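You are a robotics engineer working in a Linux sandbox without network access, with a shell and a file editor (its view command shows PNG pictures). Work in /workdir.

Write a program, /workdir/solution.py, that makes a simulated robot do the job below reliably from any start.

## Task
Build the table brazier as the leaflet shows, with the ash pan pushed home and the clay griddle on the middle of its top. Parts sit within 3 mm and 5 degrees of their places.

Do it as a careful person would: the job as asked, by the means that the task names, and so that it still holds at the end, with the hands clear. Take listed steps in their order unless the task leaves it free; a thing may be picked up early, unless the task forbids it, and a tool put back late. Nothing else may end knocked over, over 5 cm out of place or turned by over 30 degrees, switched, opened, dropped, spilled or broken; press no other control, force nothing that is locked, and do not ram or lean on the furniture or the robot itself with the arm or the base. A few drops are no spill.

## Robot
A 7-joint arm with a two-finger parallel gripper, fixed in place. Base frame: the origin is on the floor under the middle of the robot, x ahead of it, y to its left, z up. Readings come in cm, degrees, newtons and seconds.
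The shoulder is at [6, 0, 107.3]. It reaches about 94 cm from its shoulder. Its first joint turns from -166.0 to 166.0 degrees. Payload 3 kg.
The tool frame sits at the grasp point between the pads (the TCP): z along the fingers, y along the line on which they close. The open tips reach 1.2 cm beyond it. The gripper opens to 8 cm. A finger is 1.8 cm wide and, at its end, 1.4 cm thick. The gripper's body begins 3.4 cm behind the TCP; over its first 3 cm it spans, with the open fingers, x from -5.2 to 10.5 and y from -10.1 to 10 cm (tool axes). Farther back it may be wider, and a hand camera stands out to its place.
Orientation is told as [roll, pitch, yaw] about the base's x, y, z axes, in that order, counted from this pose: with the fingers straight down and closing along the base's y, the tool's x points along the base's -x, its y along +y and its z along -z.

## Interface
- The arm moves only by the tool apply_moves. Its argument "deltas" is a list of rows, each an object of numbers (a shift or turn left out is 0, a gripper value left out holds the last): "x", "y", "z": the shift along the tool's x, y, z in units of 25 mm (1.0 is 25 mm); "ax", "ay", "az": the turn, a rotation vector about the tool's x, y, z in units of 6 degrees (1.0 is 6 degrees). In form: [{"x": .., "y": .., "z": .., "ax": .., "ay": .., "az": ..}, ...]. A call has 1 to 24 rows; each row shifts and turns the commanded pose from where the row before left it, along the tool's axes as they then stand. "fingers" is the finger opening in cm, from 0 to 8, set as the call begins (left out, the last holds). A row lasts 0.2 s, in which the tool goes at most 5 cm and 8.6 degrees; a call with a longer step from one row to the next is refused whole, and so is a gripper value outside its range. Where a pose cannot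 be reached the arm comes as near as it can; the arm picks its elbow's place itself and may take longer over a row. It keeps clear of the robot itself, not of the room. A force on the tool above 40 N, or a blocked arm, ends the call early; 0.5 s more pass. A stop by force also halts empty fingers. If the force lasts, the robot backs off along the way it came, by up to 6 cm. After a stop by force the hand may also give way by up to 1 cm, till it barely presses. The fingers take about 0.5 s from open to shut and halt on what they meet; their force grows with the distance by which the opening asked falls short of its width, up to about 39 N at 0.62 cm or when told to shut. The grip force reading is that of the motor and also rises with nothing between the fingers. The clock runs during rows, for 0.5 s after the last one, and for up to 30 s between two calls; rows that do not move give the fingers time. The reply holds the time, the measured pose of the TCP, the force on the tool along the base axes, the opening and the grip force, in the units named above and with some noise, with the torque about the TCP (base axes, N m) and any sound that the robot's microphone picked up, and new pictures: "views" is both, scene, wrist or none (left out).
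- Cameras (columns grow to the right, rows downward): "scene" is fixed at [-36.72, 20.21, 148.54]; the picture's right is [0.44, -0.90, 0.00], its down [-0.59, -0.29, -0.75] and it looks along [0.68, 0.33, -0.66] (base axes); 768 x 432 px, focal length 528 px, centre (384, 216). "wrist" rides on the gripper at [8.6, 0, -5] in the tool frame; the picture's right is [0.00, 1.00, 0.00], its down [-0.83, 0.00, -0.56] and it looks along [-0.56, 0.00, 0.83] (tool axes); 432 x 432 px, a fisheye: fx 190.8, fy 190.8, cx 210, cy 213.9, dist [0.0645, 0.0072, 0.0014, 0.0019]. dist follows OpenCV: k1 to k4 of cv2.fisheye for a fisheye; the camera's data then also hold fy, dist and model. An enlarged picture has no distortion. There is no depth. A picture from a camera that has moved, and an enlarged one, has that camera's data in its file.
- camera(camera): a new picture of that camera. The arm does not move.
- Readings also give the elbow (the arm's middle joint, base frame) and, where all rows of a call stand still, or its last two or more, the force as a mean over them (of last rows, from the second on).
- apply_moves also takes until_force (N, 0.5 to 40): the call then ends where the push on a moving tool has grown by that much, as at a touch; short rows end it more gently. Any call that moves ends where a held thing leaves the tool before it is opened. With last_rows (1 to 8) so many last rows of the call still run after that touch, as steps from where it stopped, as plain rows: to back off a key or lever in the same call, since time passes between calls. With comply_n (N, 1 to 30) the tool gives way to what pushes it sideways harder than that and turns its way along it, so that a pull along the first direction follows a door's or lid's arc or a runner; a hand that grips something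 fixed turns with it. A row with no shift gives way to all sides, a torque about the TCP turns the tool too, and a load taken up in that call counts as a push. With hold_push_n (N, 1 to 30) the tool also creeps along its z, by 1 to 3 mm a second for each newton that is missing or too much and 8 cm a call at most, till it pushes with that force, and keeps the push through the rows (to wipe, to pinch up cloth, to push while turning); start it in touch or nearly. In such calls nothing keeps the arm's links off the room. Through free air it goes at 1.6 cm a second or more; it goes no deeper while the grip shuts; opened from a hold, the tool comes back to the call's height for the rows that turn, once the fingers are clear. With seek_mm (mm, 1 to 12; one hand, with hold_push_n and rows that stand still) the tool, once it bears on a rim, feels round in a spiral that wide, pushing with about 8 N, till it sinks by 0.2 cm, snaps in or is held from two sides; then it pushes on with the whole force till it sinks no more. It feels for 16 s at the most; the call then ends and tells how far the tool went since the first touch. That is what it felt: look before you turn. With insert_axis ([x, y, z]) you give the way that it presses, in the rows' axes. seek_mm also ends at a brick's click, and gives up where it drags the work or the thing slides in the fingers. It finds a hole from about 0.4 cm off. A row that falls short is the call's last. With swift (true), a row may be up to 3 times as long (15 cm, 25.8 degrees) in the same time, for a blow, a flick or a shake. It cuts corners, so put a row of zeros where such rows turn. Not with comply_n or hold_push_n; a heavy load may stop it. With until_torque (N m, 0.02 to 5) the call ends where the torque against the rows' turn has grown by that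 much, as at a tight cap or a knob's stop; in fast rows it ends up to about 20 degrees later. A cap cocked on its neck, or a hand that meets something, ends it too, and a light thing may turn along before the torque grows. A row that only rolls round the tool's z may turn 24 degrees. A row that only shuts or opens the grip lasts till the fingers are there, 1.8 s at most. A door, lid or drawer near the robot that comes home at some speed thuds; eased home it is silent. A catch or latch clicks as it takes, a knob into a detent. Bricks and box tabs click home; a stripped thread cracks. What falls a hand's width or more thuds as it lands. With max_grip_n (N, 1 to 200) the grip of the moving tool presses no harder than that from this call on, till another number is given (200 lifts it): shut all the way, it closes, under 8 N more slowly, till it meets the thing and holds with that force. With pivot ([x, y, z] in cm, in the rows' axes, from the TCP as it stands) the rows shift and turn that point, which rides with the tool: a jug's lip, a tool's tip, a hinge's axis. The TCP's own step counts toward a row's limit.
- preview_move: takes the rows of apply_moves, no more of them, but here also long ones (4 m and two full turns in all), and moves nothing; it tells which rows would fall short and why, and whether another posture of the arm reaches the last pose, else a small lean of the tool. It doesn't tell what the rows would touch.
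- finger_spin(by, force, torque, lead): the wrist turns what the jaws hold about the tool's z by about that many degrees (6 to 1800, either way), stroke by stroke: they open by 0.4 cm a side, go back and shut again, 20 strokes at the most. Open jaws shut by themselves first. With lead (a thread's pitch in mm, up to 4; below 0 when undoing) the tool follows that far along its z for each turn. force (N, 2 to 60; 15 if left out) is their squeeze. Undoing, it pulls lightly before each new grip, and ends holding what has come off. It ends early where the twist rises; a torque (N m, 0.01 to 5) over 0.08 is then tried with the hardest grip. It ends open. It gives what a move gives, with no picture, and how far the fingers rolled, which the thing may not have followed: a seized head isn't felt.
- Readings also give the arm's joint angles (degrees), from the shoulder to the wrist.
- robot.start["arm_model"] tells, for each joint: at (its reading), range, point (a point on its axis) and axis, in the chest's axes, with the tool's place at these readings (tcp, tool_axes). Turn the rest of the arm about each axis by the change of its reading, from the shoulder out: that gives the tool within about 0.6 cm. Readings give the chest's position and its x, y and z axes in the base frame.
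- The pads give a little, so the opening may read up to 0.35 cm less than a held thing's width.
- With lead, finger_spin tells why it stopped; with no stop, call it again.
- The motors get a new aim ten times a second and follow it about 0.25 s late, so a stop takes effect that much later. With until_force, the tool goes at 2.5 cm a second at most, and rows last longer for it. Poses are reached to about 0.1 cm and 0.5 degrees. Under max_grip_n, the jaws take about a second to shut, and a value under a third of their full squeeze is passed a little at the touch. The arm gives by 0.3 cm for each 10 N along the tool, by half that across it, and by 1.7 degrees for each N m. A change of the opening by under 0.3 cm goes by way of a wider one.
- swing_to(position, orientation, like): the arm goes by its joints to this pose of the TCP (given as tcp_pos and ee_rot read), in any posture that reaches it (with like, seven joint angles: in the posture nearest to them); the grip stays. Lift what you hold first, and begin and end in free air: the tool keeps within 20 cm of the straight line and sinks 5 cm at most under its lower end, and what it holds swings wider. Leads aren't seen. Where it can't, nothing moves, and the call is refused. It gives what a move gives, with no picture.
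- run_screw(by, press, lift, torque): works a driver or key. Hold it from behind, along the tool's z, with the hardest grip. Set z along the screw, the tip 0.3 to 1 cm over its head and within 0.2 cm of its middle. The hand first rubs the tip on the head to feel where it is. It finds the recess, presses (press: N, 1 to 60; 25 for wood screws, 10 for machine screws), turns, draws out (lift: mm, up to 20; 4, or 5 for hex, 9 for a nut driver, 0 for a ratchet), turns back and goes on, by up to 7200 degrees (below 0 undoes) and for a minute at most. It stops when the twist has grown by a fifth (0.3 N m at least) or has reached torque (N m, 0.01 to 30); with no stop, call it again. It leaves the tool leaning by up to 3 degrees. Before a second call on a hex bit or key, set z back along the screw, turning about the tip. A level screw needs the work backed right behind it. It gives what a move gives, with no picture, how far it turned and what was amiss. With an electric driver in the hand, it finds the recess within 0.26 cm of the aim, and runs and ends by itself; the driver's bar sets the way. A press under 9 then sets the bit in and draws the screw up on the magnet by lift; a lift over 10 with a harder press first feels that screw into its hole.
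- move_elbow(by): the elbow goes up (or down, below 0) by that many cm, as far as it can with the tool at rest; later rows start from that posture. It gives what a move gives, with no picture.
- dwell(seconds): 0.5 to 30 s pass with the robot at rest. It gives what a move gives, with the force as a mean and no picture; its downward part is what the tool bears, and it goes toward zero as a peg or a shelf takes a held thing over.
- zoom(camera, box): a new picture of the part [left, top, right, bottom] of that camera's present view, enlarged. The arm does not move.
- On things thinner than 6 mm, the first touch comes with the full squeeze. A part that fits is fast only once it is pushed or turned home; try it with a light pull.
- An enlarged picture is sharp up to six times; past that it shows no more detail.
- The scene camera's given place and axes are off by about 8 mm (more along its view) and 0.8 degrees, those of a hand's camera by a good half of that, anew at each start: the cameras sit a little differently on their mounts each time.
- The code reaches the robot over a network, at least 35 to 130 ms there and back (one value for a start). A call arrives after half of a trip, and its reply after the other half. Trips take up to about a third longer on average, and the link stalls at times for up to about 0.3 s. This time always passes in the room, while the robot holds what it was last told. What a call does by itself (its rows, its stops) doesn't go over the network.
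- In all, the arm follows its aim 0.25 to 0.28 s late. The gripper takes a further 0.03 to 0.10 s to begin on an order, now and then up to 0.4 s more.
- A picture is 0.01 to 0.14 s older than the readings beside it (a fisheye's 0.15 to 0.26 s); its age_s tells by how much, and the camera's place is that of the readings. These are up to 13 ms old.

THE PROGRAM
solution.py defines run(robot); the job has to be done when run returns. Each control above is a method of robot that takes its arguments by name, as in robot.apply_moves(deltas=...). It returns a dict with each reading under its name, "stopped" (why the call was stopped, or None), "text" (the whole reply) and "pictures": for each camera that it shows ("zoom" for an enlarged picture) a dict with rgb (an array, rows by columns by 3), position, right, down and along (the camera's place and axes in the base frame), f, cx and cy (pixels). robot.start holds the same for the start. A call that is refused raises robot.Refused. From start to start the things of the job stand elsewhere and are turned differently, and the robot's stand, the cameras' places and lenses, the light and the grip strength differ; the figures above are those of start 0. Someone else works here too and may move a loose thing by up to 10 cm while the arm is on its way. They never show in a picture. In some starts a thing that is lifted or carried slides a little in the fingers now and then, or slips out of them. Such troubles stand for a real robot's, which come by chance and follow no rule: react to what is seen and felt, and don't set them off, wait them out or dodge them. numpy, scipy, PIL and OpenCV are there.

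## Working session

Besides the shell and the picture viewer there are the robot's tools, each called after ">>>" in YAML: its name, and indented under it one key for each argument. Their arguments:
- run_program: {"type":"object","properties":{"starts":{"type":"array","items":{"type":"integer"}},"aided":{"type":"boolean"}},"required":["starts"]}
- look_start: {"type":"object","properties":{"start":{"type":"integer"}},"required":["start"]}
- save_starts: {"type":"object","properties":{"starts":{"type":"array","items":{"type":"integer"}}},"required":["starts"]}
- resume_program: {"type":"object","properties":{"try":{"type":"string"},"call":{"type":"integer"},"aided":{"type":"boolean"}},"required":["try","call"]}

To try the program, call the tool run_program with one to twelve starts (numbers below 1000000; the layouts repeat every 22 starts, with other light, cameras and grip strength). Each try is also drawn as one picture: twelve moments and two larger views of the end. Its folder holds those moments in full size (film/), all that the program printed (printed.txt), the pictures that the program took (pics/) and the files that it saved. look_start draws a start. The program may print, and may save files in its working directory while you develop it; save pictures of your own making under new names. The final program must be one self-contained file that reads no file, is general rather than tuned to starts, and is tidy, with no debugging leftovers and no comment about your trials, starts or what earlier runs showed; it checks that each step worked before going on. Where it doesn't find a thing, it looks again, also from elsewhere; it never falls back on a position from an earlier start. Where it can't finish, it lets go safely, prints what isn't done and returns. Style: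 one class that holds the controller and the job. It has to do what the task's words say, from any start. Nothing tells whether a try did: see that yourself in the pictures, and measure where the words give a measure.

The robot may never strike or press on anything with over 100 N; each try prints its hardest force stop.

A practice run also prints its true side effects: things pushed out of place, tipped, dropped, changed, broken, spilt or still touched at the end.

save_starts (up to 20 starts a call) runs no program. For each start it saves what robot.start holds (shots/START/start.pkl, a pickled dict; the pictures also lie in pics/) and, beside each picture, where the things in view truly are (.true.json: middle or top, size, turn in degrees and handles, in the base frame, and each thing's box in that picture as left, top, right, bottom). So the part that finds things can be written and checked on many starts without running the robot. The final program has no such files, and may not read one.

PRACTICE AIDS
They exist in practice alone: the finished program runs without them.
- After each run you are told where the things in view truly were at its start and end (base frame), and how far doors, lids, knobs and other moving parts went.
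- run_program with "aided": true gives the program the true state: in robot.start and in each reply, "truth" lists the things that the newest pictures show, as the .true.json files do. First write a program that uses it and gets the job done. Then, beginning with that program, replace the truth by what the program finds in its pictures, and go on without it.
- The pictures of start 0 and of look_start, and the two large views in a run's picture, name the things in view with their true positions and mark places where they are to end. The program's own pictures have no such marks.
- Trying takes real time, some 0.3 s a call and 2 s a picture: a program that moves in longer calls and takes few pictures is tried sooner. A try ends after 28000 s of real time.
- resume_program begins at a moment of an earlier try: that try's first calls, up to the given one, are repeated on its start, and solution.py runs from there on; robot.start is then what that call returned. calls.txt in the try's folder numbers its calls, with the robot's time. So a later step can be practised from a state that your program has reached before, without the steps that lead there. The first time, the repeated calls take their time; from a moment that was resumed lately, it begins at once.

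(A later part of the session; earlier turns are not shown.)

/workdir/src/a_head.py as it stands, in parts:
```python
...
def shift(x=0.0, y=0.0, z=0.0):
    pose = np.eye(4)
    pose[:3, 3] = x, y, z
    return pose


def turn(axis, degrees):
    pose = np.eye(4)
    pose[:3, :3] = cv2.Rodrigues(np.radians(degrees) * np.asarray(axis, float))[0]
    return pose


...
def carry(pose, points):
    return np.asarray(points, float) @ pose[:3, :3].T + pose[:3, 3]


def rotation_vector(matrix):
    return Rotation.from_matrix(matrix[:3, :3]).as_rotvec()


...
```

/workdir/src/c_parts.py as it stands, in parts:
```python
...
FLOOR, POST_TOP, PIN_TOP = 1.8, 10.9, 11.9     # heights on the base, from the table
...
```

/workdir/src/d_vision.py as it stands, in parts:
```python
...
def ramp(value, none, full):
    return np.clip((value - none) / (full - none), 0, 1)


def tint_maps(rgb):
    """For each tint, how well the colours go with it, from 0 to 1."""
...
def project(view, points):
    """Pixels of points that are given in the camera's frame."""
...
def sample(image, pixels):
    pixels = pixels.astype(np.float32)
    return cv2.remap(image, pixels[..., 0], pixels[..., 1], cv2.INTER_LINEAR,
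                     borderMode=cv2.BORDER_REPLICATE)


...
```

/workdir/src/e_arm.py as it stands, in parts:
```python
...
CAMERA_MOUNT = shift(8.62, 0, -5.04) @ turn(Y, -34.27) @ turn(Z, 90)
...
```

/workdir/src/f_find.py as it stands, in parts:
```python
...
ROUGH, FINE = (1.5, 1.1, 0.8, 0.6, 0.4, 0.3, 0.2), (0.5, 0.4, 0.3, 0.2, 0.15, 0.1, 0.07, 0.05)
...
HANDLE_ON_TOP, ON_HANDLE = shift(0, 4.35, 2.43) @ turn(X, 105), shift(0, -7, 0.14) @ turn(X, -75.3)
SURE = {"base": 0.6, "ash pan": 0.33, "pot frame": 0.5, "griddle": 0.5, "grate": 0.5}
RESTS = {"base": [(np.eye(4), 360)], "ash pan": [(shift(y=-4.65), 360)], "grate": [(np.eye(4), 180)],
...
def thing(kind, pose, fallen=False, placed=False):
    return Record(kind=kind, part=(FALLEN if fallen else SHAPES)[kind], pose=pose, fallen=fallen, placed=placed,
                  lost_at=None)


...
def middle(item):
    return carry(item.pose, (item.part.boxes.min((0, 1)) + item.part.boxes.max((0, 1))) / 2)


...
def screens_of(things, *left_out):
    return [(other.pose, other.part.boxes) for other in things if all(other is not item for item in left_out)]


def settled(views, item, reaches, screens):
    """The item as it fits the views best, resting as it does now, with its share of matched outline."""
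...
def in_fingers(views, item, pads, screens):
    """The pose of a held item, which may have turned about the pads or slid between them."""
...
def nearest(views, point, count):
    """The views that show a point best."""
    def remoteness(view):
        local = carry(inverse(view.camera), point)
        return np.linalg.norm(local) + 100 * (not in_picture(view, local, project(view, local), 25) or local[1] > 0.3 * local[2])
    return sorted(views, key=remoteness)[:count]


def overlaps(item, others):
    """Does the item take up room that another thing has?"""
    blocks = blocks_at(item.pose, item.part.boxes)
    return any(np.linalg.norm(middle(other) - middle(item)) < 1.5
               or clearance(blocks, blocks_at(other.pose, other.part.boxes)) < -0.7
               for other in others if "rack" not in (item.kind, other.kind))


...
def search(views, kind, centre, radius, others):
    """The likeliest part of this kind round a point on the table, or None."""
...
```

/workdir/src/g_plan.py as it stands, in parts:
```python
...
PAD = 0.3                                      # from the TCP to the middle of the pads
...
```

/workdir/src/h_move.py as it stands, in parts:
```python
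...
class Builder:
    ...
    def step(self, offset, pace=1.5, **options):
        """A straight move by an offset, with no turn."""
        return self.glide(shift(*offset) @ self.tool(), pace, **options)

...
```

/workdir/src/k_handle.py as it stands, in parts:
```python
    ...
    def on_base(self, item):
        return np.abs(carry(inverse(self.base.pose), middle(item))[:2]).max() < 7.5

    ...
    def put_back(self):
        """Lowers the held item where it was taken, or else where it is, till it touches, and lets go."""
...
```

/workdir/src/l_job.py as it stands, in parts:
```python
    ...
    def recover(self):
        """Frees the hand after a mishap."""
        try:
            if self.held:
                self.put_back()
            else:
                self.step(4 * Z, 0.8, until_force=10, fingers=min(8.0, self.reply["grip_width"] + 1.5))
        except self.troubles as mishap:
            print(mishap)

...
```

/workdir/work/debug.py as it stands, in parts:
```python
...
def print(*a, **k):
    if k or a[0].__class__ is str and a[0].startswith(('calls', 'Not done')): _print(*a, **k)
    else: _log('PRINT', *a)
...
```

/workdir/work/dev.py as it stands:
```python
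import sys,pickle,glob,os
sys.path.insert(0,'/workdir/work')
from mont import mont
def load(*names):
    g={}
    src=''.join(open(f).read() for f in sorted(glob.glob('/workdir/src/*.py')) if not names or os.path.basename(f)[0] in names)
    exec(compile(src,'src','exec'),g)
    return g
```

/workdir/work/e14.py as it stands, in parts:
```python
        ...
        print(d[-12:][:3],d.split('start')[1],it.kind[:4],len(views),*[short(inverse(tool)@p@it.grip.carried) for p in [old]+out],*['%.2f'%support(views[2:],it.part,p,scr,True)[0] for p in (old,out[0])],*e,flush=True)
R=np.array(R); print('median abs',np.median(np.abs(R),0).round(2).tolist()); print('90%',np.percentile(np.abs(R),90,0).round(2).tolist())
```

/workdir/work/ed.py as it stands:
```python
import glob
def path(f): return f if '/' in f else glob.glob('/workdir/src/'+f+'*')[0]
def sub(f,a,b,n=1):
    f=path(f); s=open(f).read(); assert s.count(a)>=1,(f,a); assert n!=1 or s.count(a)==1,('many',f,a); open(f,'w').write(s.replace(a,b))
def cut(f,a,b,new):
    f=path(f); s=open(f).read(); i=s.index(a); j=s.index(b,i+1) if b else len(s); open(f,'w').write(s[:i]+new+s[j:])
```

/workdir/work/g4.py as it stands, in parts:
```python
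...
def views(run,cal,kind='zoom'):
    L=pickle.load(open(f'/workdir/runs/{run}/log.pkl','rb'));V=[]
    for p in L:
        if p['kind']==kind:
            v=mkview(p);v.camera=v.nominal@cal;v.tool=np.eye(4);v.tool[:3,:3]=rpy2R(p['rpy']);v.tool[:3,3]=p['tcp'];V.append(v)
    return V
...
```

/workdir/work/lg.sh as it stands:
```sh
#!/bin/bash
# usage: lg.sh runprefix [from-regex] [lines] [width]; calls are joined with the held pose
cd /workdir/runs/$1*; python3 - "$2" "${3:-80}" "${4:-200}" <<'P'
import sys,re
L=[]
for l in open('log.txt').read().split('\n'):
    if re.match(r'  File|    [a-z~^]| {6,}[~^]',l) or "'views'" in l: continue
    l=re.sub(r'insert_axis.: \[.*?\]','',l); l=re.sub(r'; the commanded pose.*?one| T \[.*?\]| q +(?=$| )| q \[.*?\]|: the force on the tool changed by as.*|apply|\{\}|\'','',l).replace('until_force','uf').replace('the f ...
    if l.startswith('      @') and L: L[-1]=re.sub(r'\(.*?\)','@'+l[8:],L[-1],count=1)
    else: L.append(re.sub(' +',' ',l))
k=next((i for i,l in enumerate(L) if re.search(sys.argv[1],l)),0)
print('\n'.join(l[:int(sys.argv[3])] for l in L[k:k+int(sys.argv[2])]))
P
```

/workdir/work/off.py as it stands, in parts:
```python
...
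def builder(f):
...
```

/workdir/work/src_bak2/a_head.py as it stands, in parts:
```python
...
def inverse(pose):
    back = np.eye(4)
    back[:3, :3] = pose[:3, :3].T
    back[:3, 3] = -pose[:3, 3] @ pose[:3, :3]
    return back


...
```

View /workdir/work/v.png

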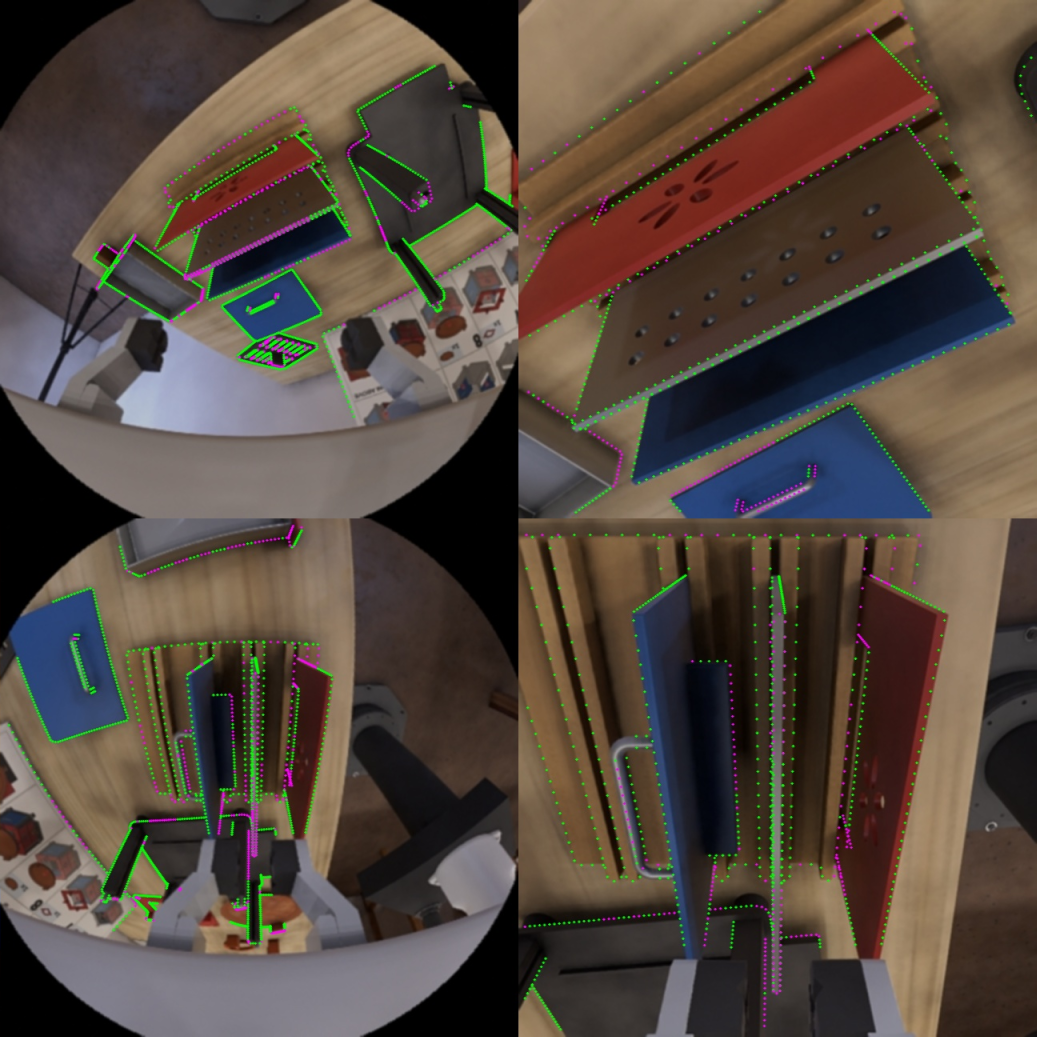

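```bash
cd /workdir/work; sed -n 1,135p ../src/d_vision.py
```

```text
# ---------------------------------------------------------------- pictures

NEUTRAL = np.array([0.06, 0, -0.02])           # the logarithms of red, green and blue in what counts as grey


def ramp(value, none, full):
    return np.clip((value - none) / (full - none), 0, 1)


def tint_maps(rgb):
    """For each tint, how well the colours go with it, from 0 to 1."""
    logs = np.log(rgb + 6.0)
    red, yellow = logs[..., 0] - logs[..., 1], logs[..., 1] - logs[..., 2]
    light = rgb.mean(-1)
    grey = ramp(red, 0.30, 0.18) * ramp(red, -0.25, -0.12) * ramp(yellow, 0.24, 0.14)
    maps = {ANY: np.ones_like(red),
            BLUE: ramp(-red - yellow, 0.05, 0.35),
            RED: ramp(red - yellow, 0.15, 0.4) * ramp(red, 0.3, 0.55),
            CLAY: ramp(red, 0.30, 0.42) * ramp(red - yellow, 0.65, 0.45) * ramp(red - yellow, -0.15, 0.0),
            IRON: grey * ramp(light, 165, 125),
            GREY: grey,
            BROWN: ramp(red, 0.18, 0.28) * ramp(red - yellow, -0.08, 0.02) * ramp(light, 160, 125),
            METAL: np.maximum(grey, 0.35),
            PAPER: ramp(yellow, 0.19, 0.12) * ramp(np.abs(red), 0.25, 0.15) * ramp(light, 120, 160),
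            SHINE: ramp(np.abs(yellow), 0.24, 0.14) * ramp(red, 0.25, 0.15) * ramp(light, 105, 150)}
    return np.stack([maps[tint] for tint in sorted(maps)], -1).astype(np.float32)


def project(view, points):
    """Pixels of points that are given in the camera's frame."""
    x, y, z = np.moveaxis(points, -1, 0)
    if view.dist is None:
        scale = view.f / np.maximum(z, 1e-3)
    else:
        radius = np.maximum(np.hypot(x, y), 1e-9)
        angle = np.arctan2(radius, z)
        scale = view.f * angle * np.polyval([*view.dist[::-1], 1], angle * angle) / radius
    return np.stack([view.cx + scale * x, view.cy + scale * y], -1)


def in_picture(view, points, pixels, margin):
    height, width = view.rgb.shape[:2]
    u, v = np.moveaxis(pixels, -1, 0)
    inside = (u > margin) & (v > margin) & (u < width - margin - 1) & (v < height - margin - 1)
    return inside & (points[..., 2] > view.cone * np.linalg.norm(points, axis=-1))


def sample(image, pixels):
    pixels = pixels.astype(np.float32)
    return cv2.remap(image, pixels[..., 0], pixels[..., 1], cv2.INTER_LINEAR,
                     borderMode=cv2.BORDER_REPLICATE)


def crossed(boxes, eye, points):
    """For each point and box: does the box stand between the point and the eye?"""
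    ray = (eye - points).astype(np.float32)
    ray[np.abs(ray) < 1e-6] = 1e-6
    enter, leave = np.float32(0.004), np.float32(1)
    for axis in range(3):
        a, b = ((boxes[:, side, axis].astype(np.float32) - points[:, axis, None].astype(np.float32))
                / ray[:, axis, None] for side in (0, 1))
        enter, leave = np.maximum(enter, np.minimum(a, b)), np.minimum(leave, np.maximum(a, b))
    return enter < leave


def hidden(points, eye, screens):
    """Which points the screens (pairs of pose and boxes) hide from the eye."""
    result = np.zeros(len(points), bool)
    for pose, boxes in screens:
        back = inverse(pose)
        result |= crossed(boxes, carry(back, eye), carry(back, points)).any(1)
    return result


def outline(view, camera, part, pose, screens):
    """The points of a part that make up its outline in a view: numbers, pixels, outward normals, pixels per cm."""
    to_camera = inverse(camera) @ pose
    eye = inverse(to_camera)[:3, 3]
    sight = eye - part.points
    faces = (np.sum(sight * part.first, 1) > 0) != (np.sum(sight * part.second, 1) > 0)
    index = np.flatnonzero(faces)
    points = carry(to_camera, part.points[index])
    index = index[in_picture(view, points, project(view, points), 4)]
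    covered = crossed(part.boxes, eye, part.points[index]) & (part.owners[index, None] != part.box_owners)
    index = index[~covered.any(1)]
    index = index[~hidden(carry(pose, part.points[index]), camera[:3, 3], screens)]
    points = part.points[index]
    pixels = project(view, carry(to_camera, points))
    along = project(view, carry(to_camera, points + 0.02 * part.tangents[index])) - pixels
    normals = unit(along[:, ::-1] * (1, -1))
    out = np.cross(part.tangents[index], unit(sight[index]))
    out *= np.sign(np.sum(out * (part.first[index] + part.second[index]), 1))[:, None]
    step = np.sum((project(view, carry(to_camera, points + 0.02 * unit(out))) - pixels) * normals, 1)
    return index, pixels, normals * np.sign(step)[:, None], np.maximum(np.abs(step) / 0.02, 1e-3)


def find_edges(view, pixels, normals, tints, reach):
    """Looks across an outline for the step from the part's tint to another.

    Gives each step's offset along the normal (pixels) and how clear it is (0 to 1).
    """
    span = int(np.ceil(min(reach.max(), 60))) + 4
    steps = np.arange(-span, span + 1.0)
    lines = pixels[:, None] + steps[None, :, None] * normals[:, None]
    side = 1.2 * (normals[:, ::-1] * (1, -1))[:, None]
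    colours = sum(sample(view.rgb, lines + k * side) for k in (-1, 0, 1)) / 3
    own = np.take_along_axis(tint_maps(colours), tints[:, None, None], 2)[..., 0]
    slope = np.linalg.norm(colours[:, 2:] - colours[:, :-2], axis=2)
    before, here, after = slope[:, 1:-3], slope[:, 2:-2], slope[:, 3:-1]
    inner = np.max([own[:, :-6], own[:, 1:-5], own[:, 2:-4] * (tints == SHINE)[:, None]], 0)
    outer = np.where((tints == ANY)[:, None], 0.5, np.minimum(own[:, 6:], own[:, 5:-1]))
    clear = here ** 2 / (here ** 2 + 18.0 ** 2) * inner * (1 - 0.6 * outer)
    clear *= (here >= before) & (here > after)
    offsets = steps[3:-3] + 0.5 * (before - after) / np.minimum(before + after - 2 * here, -1e-6)
    near = np.exp(-(steps[3:-3] / reach[:, None]) ** 2) * (np.abs(steps[3:-3]) <= reach[:, None] + 1)
    best = np.argmax(clear * near * np.sqrt(here), 1)[:, None]
    pick = lambda values: np.take_along_axis(values, best, 1)[:, 0]
    return np.clip(pick(offsets), -span, span), pick(clear * (near > 0))


def match(view, camera, part, pose, screens, reach):
    """Pairs a part's outline with the edges in a view, up to `reach` cm from it.

    Enamel mirrors at a grazing angle, so there its tint does not count.
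    """
    index, pixels, normals, scale = outline(view, camera, part, pose, screens + [view.hand])
    if len(index) < 3:
        return None
    sight = unit(carry(inverse(pose), camera[:3, 3]) - part.points[index])
    facing = np.maximum(np.sum(sight * part.first[index], 1), np.sum(sight * part.second[index], 1))
    tints = np.where((facing < 0.2) & np.isin(part.tints[index], (BLUE, RED)), ANY, part.tints[index])
    offsets, clear = find_edges(view, pixels, normals, tints, np.maximum(reach * scale, 2.5))
    return Record(index=index, pixels=pixels, normals=normals, scale=scale, offsets=offsets, clear=clear)
```

```bash
cd /workdir/work; cat > t8.py <<'E'
from off import *
R=[]
for d in sorted(glob.glob('/workdir/runs/0[4-8]*_start*')):
    fs=sorted(glob.glob(d+'/d00[2-6]_re_pierced_wall.pkl'))
    if not fs or not glob.glob(d+'/d001_spot.pkl'): continue
    try: b,views=builder(fs[0])
    except Exception as e: continue
    it=next(t for t in b.things if t.kind=='pierced wall')
    if it.fallen or it.placed: continue
    v=views[-1]; P=carry(inverse(v.camera)@it.pose,[(x,0,9) for x in np.linspace(-5,5,21)])
    # brightest across
    top=np.median(np.max([sample(v.rgb,project(v,carry(inverse(v.camera)@it.pose,[(x,y,9) for x in np.linspace(-5,5,21)]))[None])[0].mean(-1) for y in (-.15,-.08,0,.08,.15)],0))
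    b0,v0=builder(d+'/d001_spot.pkl'); w=v0[0]
    pts=carry(inverse(w.camera)@b0.base.pose@shift(z=FLOOR),list(product(np.linspace(-1,1,9),np.linspace(-4,4,17),[0])))
    base=np.median(sample(w.rgb,project(w,pts)[None])[0].mean(-1))
    pts=carry(inverse(w.seat)@w.seat@inverse(CAMERA_MOUNT)@shift(2.3,0,-5)@turn(Y,90),list(product(np.linspace(-1,1,9),np.linspace(-4,4,17),[0])))
    hand=np.median(sample(w.rgb,project(w,pts)[None])[0].mean(-1))
    n=open(d+'/log.txt').read().count('REMEASURE pierced wall False')
    R.append((top,base,hand,np.median(v.rgb.mean(-1)),np.percentile(v.rgb.mean(-1),90),n,int(d[-3:].strip('rt'))))
R=np.array(sorted(R)); np.set_printoptions(linewidth=150,suppress=True); print(len(R)); print(R[:12].round(0)); print(R[12::6].round(0)); print(np.corrcoef(R[:,:5].T)[0].round(2))
E
python3 t8.py
```

```text
99
[[115.  66. 135.  71. 117.  11. 565.]
 [118.  81. 161.  69. 124.   3. 567.]
 [122. 106. 167.  79. 149.   1. 528.]
 [126.  89. 154.  74. 128.   0. 532.]
 [130. 113. 151.  63. 125.   0. 207.]
 [134. 102. 183.  80. 134.   0. 556.]
 [135. 117. 198.  87. 151.   0. 400.]
 [136. 117. 198.  86. 151.   0. 400.]
 [136. 117. 199.  86. 151.   0. 400.]
 [139.  88. 186.  77. 132.   0. 505.]
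 [139.  77. 137.  77. 144.   0. 405.]
 [142.  87. 181.  92. 141.   0. 534.]]
[[143.  99. 145.  83. 148.   0. 521.]
 [151.  90. 156.  82. 146.   0. 310.]
 [162. 127. 183. 101. 170.   0. 402.]
 [165.  99. 167.  86. 160.   0. 533.]
 [173. 129. 202.  99. 184.   0. 511.]
 [179. 101. 173. 104. 184.   0. 549.]
 [183. 127. 175. 119. 209.   0. 411.]
 [190. 106. 181.  80. 165.   0. 517.]
 [204.  91. 146.  77. 151.   0. 507.]
 [208. 100. 195.  92. 170.   0. 408.]
 [212. 117. 158. 100. 190.   0. 529.]
 [216. 109. 199.  93. 152.   0. 554.]
 [225. 115. 171. 114. 178.   0. 108.]
 [235. 104. 155.  82. 148.   0. 404.]
 [245. 112. 215.  88. 167.   0. 540.]]
[1.   0.16 0.26 0.14 0.26]
```

```bash
cd /workdir/work; cat > t9.py <<'E'
from off import *
import dev
lo,hi=map(float,sys.argv[1:3])
G=tint_maps.__globals__; src=open('/workdir/src/d_vision.py').read(); i=src.index('def tint_maps'); j=src.index('def project')
exec(src[i:j].replace('ramp(light, 105, 150)',f'ramp(light, {lo}, {hi})'),G)
R=[];seen=set()
for d in sorted(glob.glob('/workdir/runs/0[5-8]*_start5*')):
    fs=sorted(glob.glob(d+'/d00[2-6]_re_pierced_wall.pkl'))
    if not fs or not glob.glob(d+'/d001_spot.pkl') or d[-3:] in seen: continue
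    seen.add(d[-3:])
    b,views=builder(sorted(glob.glob(d+'/d00*_spot.pkl'))[-1]); _,views=builder(d+'/d001_spot.pkl')
    true=[t for t in b.things if t.kind=='pierced wall']
    if not true: continue
    others=[t for t in b.things if t.kind not in('pierced wall','rack','grate','ash pan')]
    c=carry(b.base.pose,(10,3,0)); it=search(views,'pierced wall',c,45,others)
    ghost=thing('pierced wall',true[0].pose); 
    wide=views; guesses=[true[0].pose@shift(x,y) for y in np.arange(-12,12.1,1.2) for x in (0,) if abs(y)>2]
    alt=max([s for s in (settled(nearest(views,middle(thing('pierced wall',g)),4),thing('pierced wall',g),ROUGH,screens_of(others)) for g in guesses) if np.linalg.norm(middle(s)-middle(ghost))>1.5 and not overlaps(s,others)],key=lambda s:s.score)
    b2,v2=builder(fs[0]); t=next(t for t in b2.things if t.kind=='pierced wall'); r=settled(v2,t,ROUGH[2:]+FINE[3:],screens_of(b2.others(t)))
    R.append((it.score,np.linalg.norm(middle(it)-middle(ghost)),alt.score,r.score,int(d[-3:])))
R=np.array(R); np.set_printoptions(linewidth=170,suppress=True,precision=2)
print(lo,hi,len(R),'wrong',R[R[:,1]>1],'\nlowest found',np.sort(R[:,0])[:8],'\nhighest false',np.sort(R[:,2])[-8:],'\nlowest re',np.sort(R[:,3])[:8],'least margin',np.sort(R[:,0]-R[:,2])[:5])
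E
(timeout 560 python3 t9.py 105 150 > o1.txt &  timeout 560 python3 t9.py 75 125 > o2.txt; wait); cat o1.txt o2.txt
```

```text
105.0 150.0 69 wrong [] 
lowest found [0.42 0.48 0.63 0.64 0.64 0.64 0.64 0.67] 
highest false [0.17 0.19 0.2  0.22 0.23 0.25 0.26 0.29] 
lowest re [0.18 0.22 0.33 0.61 0.67 0.72 0.77 0.77] least margin [0.41 0.45 0.48 0.5  0.5 ]
75.0 125.0 69 wrong [] 
lowest found [0.69 0.69 0.71 0.72 0.72 0.72 0.72 0.73] 
highest false [0.2  0.2  0.23 0.25 0.26 0.26 0.29 0.37] 
lowest re [0.76 0.77 0.78 0.78 0.78 0.79 0.79 0.79] least margin [0.46 0.46 0.48 0.53 0.54]
```

```bash
cd /workdir/work; cat > t10.py <<'E'
from off import *
G=tint_maps.__globals__; src=open('/workdir/src/d_vision.py').read(); i=src.index('def tint_maps'); j=src.index('def project')
R=[]
for f in sorted(glob.glob('/workdir/runs/0[5-8]*_start5*/d00*_sight_pierced_wall.pkl'))[int(sys.argv[1])::2]:
    out=[]
    for lo,hi in ((105,150),(80,125)):
        exec(src[i:j].replace('ramp(light, 105, 150)',f'ramp(light, {lo}, {hi})'),G)
        b,views=builder(f); it=b.held
        if not b.on_base(it) or it.grip.short or it.grip.scoop: break
        tool=views[0].hand[0]; it.pose=tool@inverse(it.grip.carried)
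        P=in_fingers(views,it,tool@shift(z=PAD),screens_of(b.things,it)); D=inverse(it.pose)@P; out.append(np.r_[D[:3,3],np.degrees(rotation_vector(D))])
    if len(out)==2:
        R.append(out)
        if np.abs(out[0]-out[1])[:3].max()>0.1: print(f[14:32],np.round(out,2).tolist())
R=np.array(R); np.set_printoptions(precision=3,suppress=True); print(len(R),'\nmedian abs',np.median(np.abs(R-np.median(R,0)),0),'\nmedian',np.median(R,0))
E
(timeout 560 python3 t10.py 0 > o1.txt &  timeout 560 python3 t10.py 1 > o2.txt; wait); cat o1.txt o2.txt
```

```text
35 
median abs [[0.063 0.02  0.055 0.024 0.187 0.067]
 [0.06  0.019 0.059 0.028 0.182 0.067]] 
median [[-0.021  0.    -0.003  0.001  0.053 -0.014]
 [-0.015 -0.003 -0.006 -0.001  0.043 -0.021]]
35 
median abs [[0.079 0.023 0.067 0.033 0.156 0.06 ]
 [0.082 0.021 0.06  0.033 0.152 0.067]] 
median [[-0.02   0.007 -0.007 -0.007 -0.035 -0.024]
 [-0.019  0.007 -0.003 -0.01  -0.012 -0.022]]
```

```bash
cd /workdir/work; cat > e32.py <<'E'
from ed import *
sub('d','ramp(light, 105, 150)','ramp(light, 80, 125)')
sub('f','''SURE = {"base": 0.6, "ash pan": 0.33,''','''SURE = {"base": 0.6, "pierced wall": 0.48, "ash pan": 0.33,''')
sub('l','''                self.put_back()
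            else:
                self.step(4 * Z,''','''                self.put_back()
            self.step(4 * Z,''')
E
python3 e32.py; ./lg.sh 083_start565 'INSTALL griddle' 36 170 | grep -v "move_0" | tail -27;  ./lg.sh 083_start560 'INSTALL pot' 90 150 | grep -v "move_0" | grep -v "^ #" 
```

```text
REMEASURE griddle True (-20.25 -6.87 0.05 | 0.0 0.0 20.8) change (-0.03 -0.02 0.00 | -0.0 -0.0 0.3) d051_re_griddle
 #296 t637.2 3 {uf: 6} (-27.37 -9.54 5.20 | -0.0 0.2 -69.5) F [-0.3, 0.1, -0.2] w 2.65 0.0
 #297 t639.3 7 {uf: 5} (-27.37 -9.68 2.61 | -0.5 0.0 -69.4) F [0.5, 0.0, -0.1] w 2.65 0.0 
 #298 t641.0 4 {fingers: 0.0} (-27.36 -9.67 2.63 | -0.3 0.0 -69.5) F [0.02, -0.02, 0.32] w 0.99 42.7
 #299 t643.0 7 {uf: 15} @(-20.31 -6.98 3.00 | 0.1 0.6 20.6) F [-0.4, 0.0, -2.5] w 0.99 43.1 
 #300 t644.3 3 (-27.41 -9.74 5.66 | -0.7 0.1 -69.4) F [0.01, -0.28, -2.25] w 0.99 43.3
SIGHT griddle base (0.00 0.00 0.00 | 0.0 0.0 0.0) item (-20.34 -6.95 3.08 | 0.5 0.7 21.5) from grip (-0.03 0.00 -0.11 | 0.1 0.3 -0.9) [0.73/127] d052_sight_griddle
 #302 t649.7 16 (-7.63 0.21 16.78 | 0.4 -0.3 -90.8) F [-0.3, -0.6, -2.4] w 0.99 43.3 
 BASE (0.00 0.00 0.00 | 0.0 0.0 0.0) 0.20/568
SIGHT griddle base (0.00 0.00 0.00 | 0.0 0.0 0.0) item (-0.04 0.15 14.34 | -0.2 -0.1 0.4) from grip (-0.05 0.01 -0.16 | 0.4 0.0 -1.1) [0.66/129, 0.70/129, 0.33/102] d053_
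 #306 t659.9 3 {uf: 6} @(-0.03 0.05 13.45 | -0.1 0.2 0.1) F [0.4, 0.7, -2.4] w 0.99 43.0
 #307 t660.8 1 {uf: 6} @(-0.00 -0.03 13.46 | -0.1 0.2 0.1) F [0.2, 0.6, -3.0] w 0.99 43.1
 #308 t662.8 10 {uf: 4} @(-0.02 0.02 13.19 | -0.0 0.1 0.1) F [-0.8, 0.0, -2.1] w 0.99 42.9 STOP 7
 #309 t664.3 3 {fingers: 2.65} (-7.58 0.00 15.66 | 0.2 -0.1 -91.1) F [-0.06, -0.06, -0.21] w 2.67 0.1
 #310 t667.3 5 {uf: 10} (-7.61 0.00 21.47 | 0.1 -0.1 -91.2) F [-0.1, 0.6, 0.2] w 2.67 0.1
ROUND call 310
 #311 t673.0 24 (-3.07 0.40 25.13 | -3.8 0.8 82.9) F [0.3, -0.2, -0.4] w 2.67 0.1 
 #312 t676.2 13 (-0.91 0.27 27.54 | -0.1 -4.9 -15.7) F [-0.4, 0.0, 0.5] w 2.67 0.1 
 BASE (-0.14 0.01 0.00 | 0.0 -0.0 -0.2) 0.58/452
REMEASURE griddle True (0.32 0.02 13.05 | 0.2 -0.3 -0.5) change (0.32 0.02 0.05 | 0.2 -0.3 -0.5) d054_re_griddle
 #315 t680.0 9 (-2.69 -2.99 26.90 | -0.2 -20.2 44.5) F [-0.2, 0.8, -0.3] w 2.67 0.1 
 BASE (-0.01 0.01 0.01 | -0.0 -0.0 0.0) 0.63/1228
REMEASURE griddle True (0.33 0.03 13.08 | 0.1 0.3 -1.0) change (0.01 0.01 0.03 | -0.1 0.5 -0.5) d055_re_griddle
TAKE griddle (-7.68 0.00 2.60 | 0.0 -0.0 -90.0) open 2.65 scoop 0 short 0.0
 #318 t689.4 24 {fingers: 2.65} (-6.22 -0.32 22.80 | -0.4 3.1 -133.3) F [0.1, 0.4, -0.6] w 2.67 0.1 
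 #319 t691.2 6 {fingers: 2.65} (-7.27 0.18 21.72 | -0.6 0.0 -90.9) F [0.0, -0.4, 0.2] w 2.67 0.2
REMEASURE griddle True (0.31 0.04 13.08 | -0.1 0.1 -0.9) change (-0.02 0.01 -0.00 | -0.2 -0.1 0.1) d056_re_griddle
INSTALL pot frame call 259 cpu 91
ROUND call 259
REMEASURE pot frame True (-22.52 11.97 0.03 | -0.0 0.0 89.8) change (0.05 0.07 0.00 | -0.0 -0.0 -0.1) d037_re_pot_frame
TAKE pot frame (0.00 6.50 1.65 | 0.0 -0.0 180.0) open 4.16 scoop 0 short 0.0
REMEASURE pot frame True (-22.52 11.98 0.02 | -0.0 0.0 89.8) change (0.00 -0.00 -0.01 | -0.0 -0.0 -0.0) d038_re_pot_frame
RAISE in take the fingers did not get the pot frame
PRINT the fingers did not get the pot frame
ROUND call 272
REMEASURE pot frame True (-16.62 9.58 0.03 | 0.0 -0.0 90.3) change (-2.38 -5.91 0.00 | 0.0 -0.0 0.5) d039_re_pot_frame
 BASE (0.05 -0.15 0.01 | 0.0 0.0 0.0) 0.71/860
REMEASURE pot frame True (-16.65 9.75 0.01 | 0.0 -0.0 90.4) change (0.02 -0.01 -0.01 | -0.0 -0.0 0.0) d040_re_pot_frame
TAKE pot frame (0.00 6.50 1.65 | 0.0 -0.0 180.0) open 4.16 scoop 0 short 0.0
REMEASURE pot frame True (-16.65 9.76 0.00 | 0.0 -0.0 90.3) change (0.00 0.00 -0.01 | -0.0 -0.0 -0.0) d041_re_pot_frame
SIGHT pot frame base (-0.00 0.00 0.00 | -0.0 0.0 0.0) item (-16.83 9.80 2.99 | 0.0 -0.1 90.4) from grip (-0.06 -0.03 0.02 | 0.0 -0.1 0.3) [0.81/350] d
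 BASE (-0.16 0.20 -0.01 | 0.0 0.0 -0.3) 0.65/900
SIGHT pot frame base (-0.16 0.20 -0.01 | 0.0 0.0 -0.3) item (0.18 -0.42 13.24 | 0.0 0.2 89.9) from grip (-0.03 -0.04 -0.04 | 0.3 -0.1 0.4) [0.82/348, 
 BASE (0.05 -0.07 -0.02 | -0.0 0.0 0.2) 0.63/862
SIGHT pot frame base (0.05 -0.07 -0.02 | -0.0 0.0 0.2) item (-0.02 -0.01 12.60 | -0.1 0.1 89.8) from grip (-0.06 -0.02 0.00 | 0.2 -0.0 0.4) [0.86/348,
 BASE (0.01 -0.00 -0.02 | -0.0 0.0 0.0) 0.63/856
SIGHT pot frame base (0.01 -0.00 -0.02 | -0.0 0.0 0.0) item (-0.01 0.04 12.61 | -0.1 0.0 89.8) from grip (-0.06 -0.02 0.01 | 0.2 0.0 0.3) [0.87/348, 0
ROUND call 333
 BASE (0.06 0.06 0.00 | 0.0 -0.0 0.2) 0.70/1026
REMEASURE pot frame True (-0.02 -0.04 10.93 | 0.0 0.1 89.9) change (-0.04 0.02 0.03 | 0.0 0.1 -0.1) d046_re_pot_frame
INSTALL griddle call 337 cpu 110
ROUND call 337
REMEASURE griddle True (-25.46 -7.15 0.06 | -0.0 0.0 103.0) change (0.04 0.09 -0.00 | 0.0 -0.0 0.4) d047_re_griddle
TAKE griddle (7.68 -0.00 2.60 | 0.0 -0.0 90.0) open 2.65 scoop 0 short 0.0
REMEASURE griddle True (-25.45 -7.14 0.06 | -0.0 0.0 103.2) change (0.01 -0.01 -0.01 | -0.0 -0.0 0.2) d048_re_griddle
```

```bash
cd /workdir/runs; python3 - <<'P'
import glob,re
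for d in sorted(glob.glob('0[3-8]*_start*')):
    n=int(d[:3])
    if n not in (35,41,59,62,63,69,79,83): continue
    t=open(d+'/log.txt').read(); p=open(d+'/printed.txt').read()
    s=re.findall(r'RAISE in (\w+) the (.*?) slipped',t); s=[a[:4]+':'+b for a,b in s]
    fail='Not done' in p
    lay=int(d.split('start')[1])%22
    if (s or fail) and lay!=8:
        f=re.search(r'FOUND [a-z ]+ \S+ (\(.*?\))',t[t.index('slipped'):]) if s else None
        print(d[9:],'FAIL '+p.split('Not done: ')[1].split(',')[0].split('\n')[0] if fail else 'ok',s[:3],f and f[1])
P
```

```text
113 ok ['glid:pot frame', 'trav:griddle'] (-22.44 11.88 -0.03 | -0.0 0.0 0.1)
114 FAIL pierced wall [] None
400 ok ['glid:handle wall', 'trav:handle wall', 'glid:handle wall'] (17.58 -13.54 2.88 | 109.3 -3.1 32.9)
403 ok ['glid:ash pan'] (35.02 -11.19 0.05 | 0.0 -0.0 -1.3)
405 ok ['glid:griddle'] (-18.89 -7.10 0.02 | -0.0 0.0 -94.6)
411 FAIL handle wall ['ente:handle wall'] (6.07 -0.60 1.87 | -75.1 1.3 87.1)
500 FAIL grate [] None
503 ok ['trav:grate'] (33.94 13.24 0.09 | 0.0 -0.0 139.1)
504 ok ['trav:grate', 'glid:grate'] (33.25 19.99 0.08 | 0.0 0.0 83.3)
506 ok ['take:handle wall'] (16.23 12.46 1.13 | 84.7 -0.4 -87.0)
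516 FAIL pierced wall [] None
517 ok ['trav:griddle'] (-27.76 -7.74 0.03 | -0.0 0.0 154.4)
523 ok ['trav:griddle'] (-32.00 -5.95 0.04 | 0.0 0.0 89.9)
524 FAIL handle wall [] None
526 FAIL pierced wall ['glid:pierced wall'] (22.06 -12.63 9.08 | -145.1 1.7 -179.2)
527 ok ['trav:pierced wall', 'trav:ash pan'] (17.41 -9.22 2.23 | 17.8 -0.5 178.7)
529 FAIL grate [] None
532 ok ['glid:grate', 'glid:grate'] (32.54 12.43 -0.17 | 0.1 -0.3 -0.1)
533 ok ['trav:grate'] (14.10 10.58 -0.09 | 0.1 -0.7 3.6)
535 ok ['take:handle wall'] (20.68 13.50 2.40 | 106.0 0.2 -48.3)
537 FAIL handle wall ['trav:handle wall'] (10.51 -3.93 2.24 | -86.9 -0.5 -41.7)
538 FAIL ash pan [] None
539 ok ['trav:ash pan'] (32.87 -5.97 0.07 | 0.0 -0.0 168.5)
548 FAIL handle wall [] None
553 ok ['trav:handle wall'] (18.87 -5.38 0.71 | 3.8 0.1 -4.3)
557 ok ['trav:grate'] (31.99 13.51 0.03 | -0.0 0.0 73.9)
559 ok ['glid:grate'] None
566 ok ['trav:pot frame'] (-25.32 13.90 0.03 | 0.0 -0.0 84.4)
```

```bash
cd /workdir/work; awk 'length>120 {printf "%s:%d:%s\n", substr(FILENAME,8,1), FNR, $0}' ../src/*.py
```

```text
c:105:    front = Record(edges=np.array([[(-45, 0, 0), (45, 0, 0), -Y, Z]], float), tint=ANY, boxes=[((-99, 0, -75), (99, 199, 0))])
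d:308:    steps = np.array([np.round(carry(pose, points - middle_point)[:, [2, 1, 0]] / cell).astype(int) @ strides for pose in turns])
f:80:        edges = [(shift(*centre + end * size * across), along) for along, across in (sides, sides[::-1]) for end in (0.5, -0.5)]
f:81:        guesses = [item.pose @ edge @ turn(along, angle) @ inverse(edge) for edge, along in edges for angle in (10, -10, 22, -22)]
f:100:        away, turned = np.linalg.norm(carry(pose @ inverse(item.pose), pads[:3, 3]) - pads[:3, 3]), gap(pose, item.pose)[1]
f:113:        guesses = [shift(*slid * down + side * np.cross(down, pads[:3, 1])) @ pads @ turn(Y, angle) @ inverse(pads) @ item.pose
f:163:        return np.linalg.norm(local) + 100 * (not in_picture(view, local, project(view, local), 25) or local[1] > 0.3 * local[2])
f:254:            _, turns, shifts, _ = cv2.solvePnPGeneric(HOLES[hits[n] > 0], rays[partners[n, hits[n] > 0]], np.eye(3), None,
f:257:    return [pose @ flip for pose in poses if np.isfinite(pose).all() for flip in (np.eye(4), shift(z=12.5) @ turn(X, 180))]
f:265:    alike = [(other.pose, other.part.boxes[np.isin(other.part.box_owners, other.part.owners[np.isin(other.part.tints, kin)])])
g:9:LAG, VEER = 0.6, 0.33                          # of a slid part: cm behind the fingers, degrees for each cm of way and lever
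g:51:    return [grip for grip in grips if clearance(blocks_at(grip.carried, HAND), blocks_at(np.eye(4), item.part.boxes)) > 0.3]
g:100:        for grip in roomy([pinch(0, 0, -1.85, yaw, tilt, 0.2, 1.1, cost, edge) for yaw in (0, 180) for tilt in tilts], item):
g:113:    level = shift(*carry(centre, np.outer((3, -3), Y)).min(0) * Z + centre[:3, 3] * (1, 1, 0)) @ turn(Z, heading(centre[:3, 0]))
g:115:    return [Record(**{**vars(grip), "pose": inverse(item.pose) @ level @ inverse(square) @ grip.pose, "feel": 1.1, "short": 4.5})
g:168:        rim = sorted(carry(item.pose, [(*spot, 0.4) for spot in fourfold([(5.6, 0), (5.6, 2.8), (5.2, 5.2), (2.8, 5.6)])]),
g:170:        spots = [(carry(item.pose, 0.4 * Z) - 4.8 * away, Z), (carry(item.pose, 3 * Z), None)] + [(spot, Z) for spot in rim[:4]]
g:173:        spots = [(carry(item.pose, (x, up * SHEET, z)), up * item.pose[:3, 1]) for x, z in ((0, 5.3), (-2.5, 5.3), (2.5, 5.3))]
g:216:            back = next((back for back in np.arange(0.8, 4, 0.2) if clearance(blocks(back), blocks_of([item])) > 0.5), None)
h:8:SEARCH_STANCES = (((26, 0, 85), (26, -70, 60), (26, 70, 60)), ((34, 0, 55), (32, -120, 70), (32, 120, 70), (36, 30, 80)))
h:85:        return body if body < -3 else min(body, clearance(hand[len(HAND):], obstacles), clearance(hand[len(HAND):], table) + 0.6)
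h:90:        return min(clearance(wrist_blocks(self.arm, joints), solid) - 0.5, 4 if load is None else clearance(load, solid))
h:146:            joints = np.r_[np.linspace(outer[0], inner[0], len(up)), across, np.linspace(inner[1], outer[1], len(down) + 1)]
h:158:            gaps = [min(self.hand_room(pose, self.reply["grip_width"], obstacles), self.arm_room(angles, obstacles, self.load(pose)))
i:10:        return Record(rgb=rgb, name=name, seat=seat, f=picture["f"], cx=picture["cx"], cy=picture["cy"], dist=picture.get("dist"),
i:62:        self.balance(first, first.seat @ inverse(CAMERA_MOUNT) @ shift(2.3, 0, -5) @ turn(Y, 90))      # the hand's own body
i:114:                  (((-20, 3), (32, 0, 75)), ((18, -3), (26, 0, 88)), ((36, 0), (30, -30, 72)), ((22, 12), (30, 20, 65))),
i:115:                  (((-22, 8), (28, 40, 65)), ((0, 12), (27, -60, 75)), ((20, -4), (27, -70, 60)), ((38, 0), (28, 40, 65))))
i:209:            found = [search(views, item.kind, centre, radius, others), search_fallen(views, item.kind, centre, radius, others)]
i:212:                found.append(settled(views, thing(item.kind, pose, placed=True), ROUGH[1:] + FINE[3:], screens_of(others)))
i:213:            found = [fitted for fitted in found if fitted and self.on_table(fitted) and fitted.score > convincing(fitted)]
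j:5:        chains = [[pose @ last for last in (grip.scoop + grip.rise)[-1:]] + approach(grip, pose) for pose in poses for grip in grips]
j:15:                merits[n] = min(merits[n], clearance(blocks_at(pose, item.part.boxes), blocks_of(self.others(item))) - 0.5)
j:22:        chains = np.array([[pose @ grip.carried for pose in way_home(item.kind, self.base.pose @ grip.place, grip.short)]
j:70:            slide = self.slide_by(item, [press for press in presses if veers(item, press) == kind][:80], ways, grips, need)
j:99:        """Poses in which an item can be put down. A wall is laid on its handle: also on the rack or along the table's edge."""
j:107:        spots = [spot for spot in spots if spot[0, 3] > 10 and np.linalg.norm((spot[:3, 3] - self.arm.points[0])[:2]) > 32]
k:99:                if wall and 0.15 < depth() < enough and not self.step((depth() - enough - 0.2) * Z, 0.15, until_force=4):
k:131:            elif not self.step(-(item.pose[2, 3] - level + 0.5) * Z, 0.1, until_force=4) and item.pose[2, 3] < level + 0.35:
k:146:        joints, _ = postures(self.arm, [shift(z=height) @ goal @ inverse(item.in_hand) for height in heights], self.joints())
k:147:        return next((height for height, angles in zip(heights, joints) if self.arm_room(angles, obstacles) > -1), heights[-1])
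k:152:        self.travel(way_home(item.kind, self.base.pose @ place)[0] @ turn(X, HANG * item.grip.aslant) @ inverse(item.in_hand))
l:6:        return min(max(np.linalg.norm(middle(item) - middle(goal)), gap(goal.pose, item.pose)[1] / 16) for goal in goals)
l:19:        return [True] * bool(item.fallen and abs(item.pose[2, 1]) < 0.985 and not handle_up) + [False] * bool(lies_flat(item))
l:33:            usable = [[grip for grip in grips if grip.merit > need and (sideways or grip.feel or not grip.short)] for grips in options]
l:56:        """The item of this kind to work on next: one that is begun or in the way, else the one that is easiest to take."""
```

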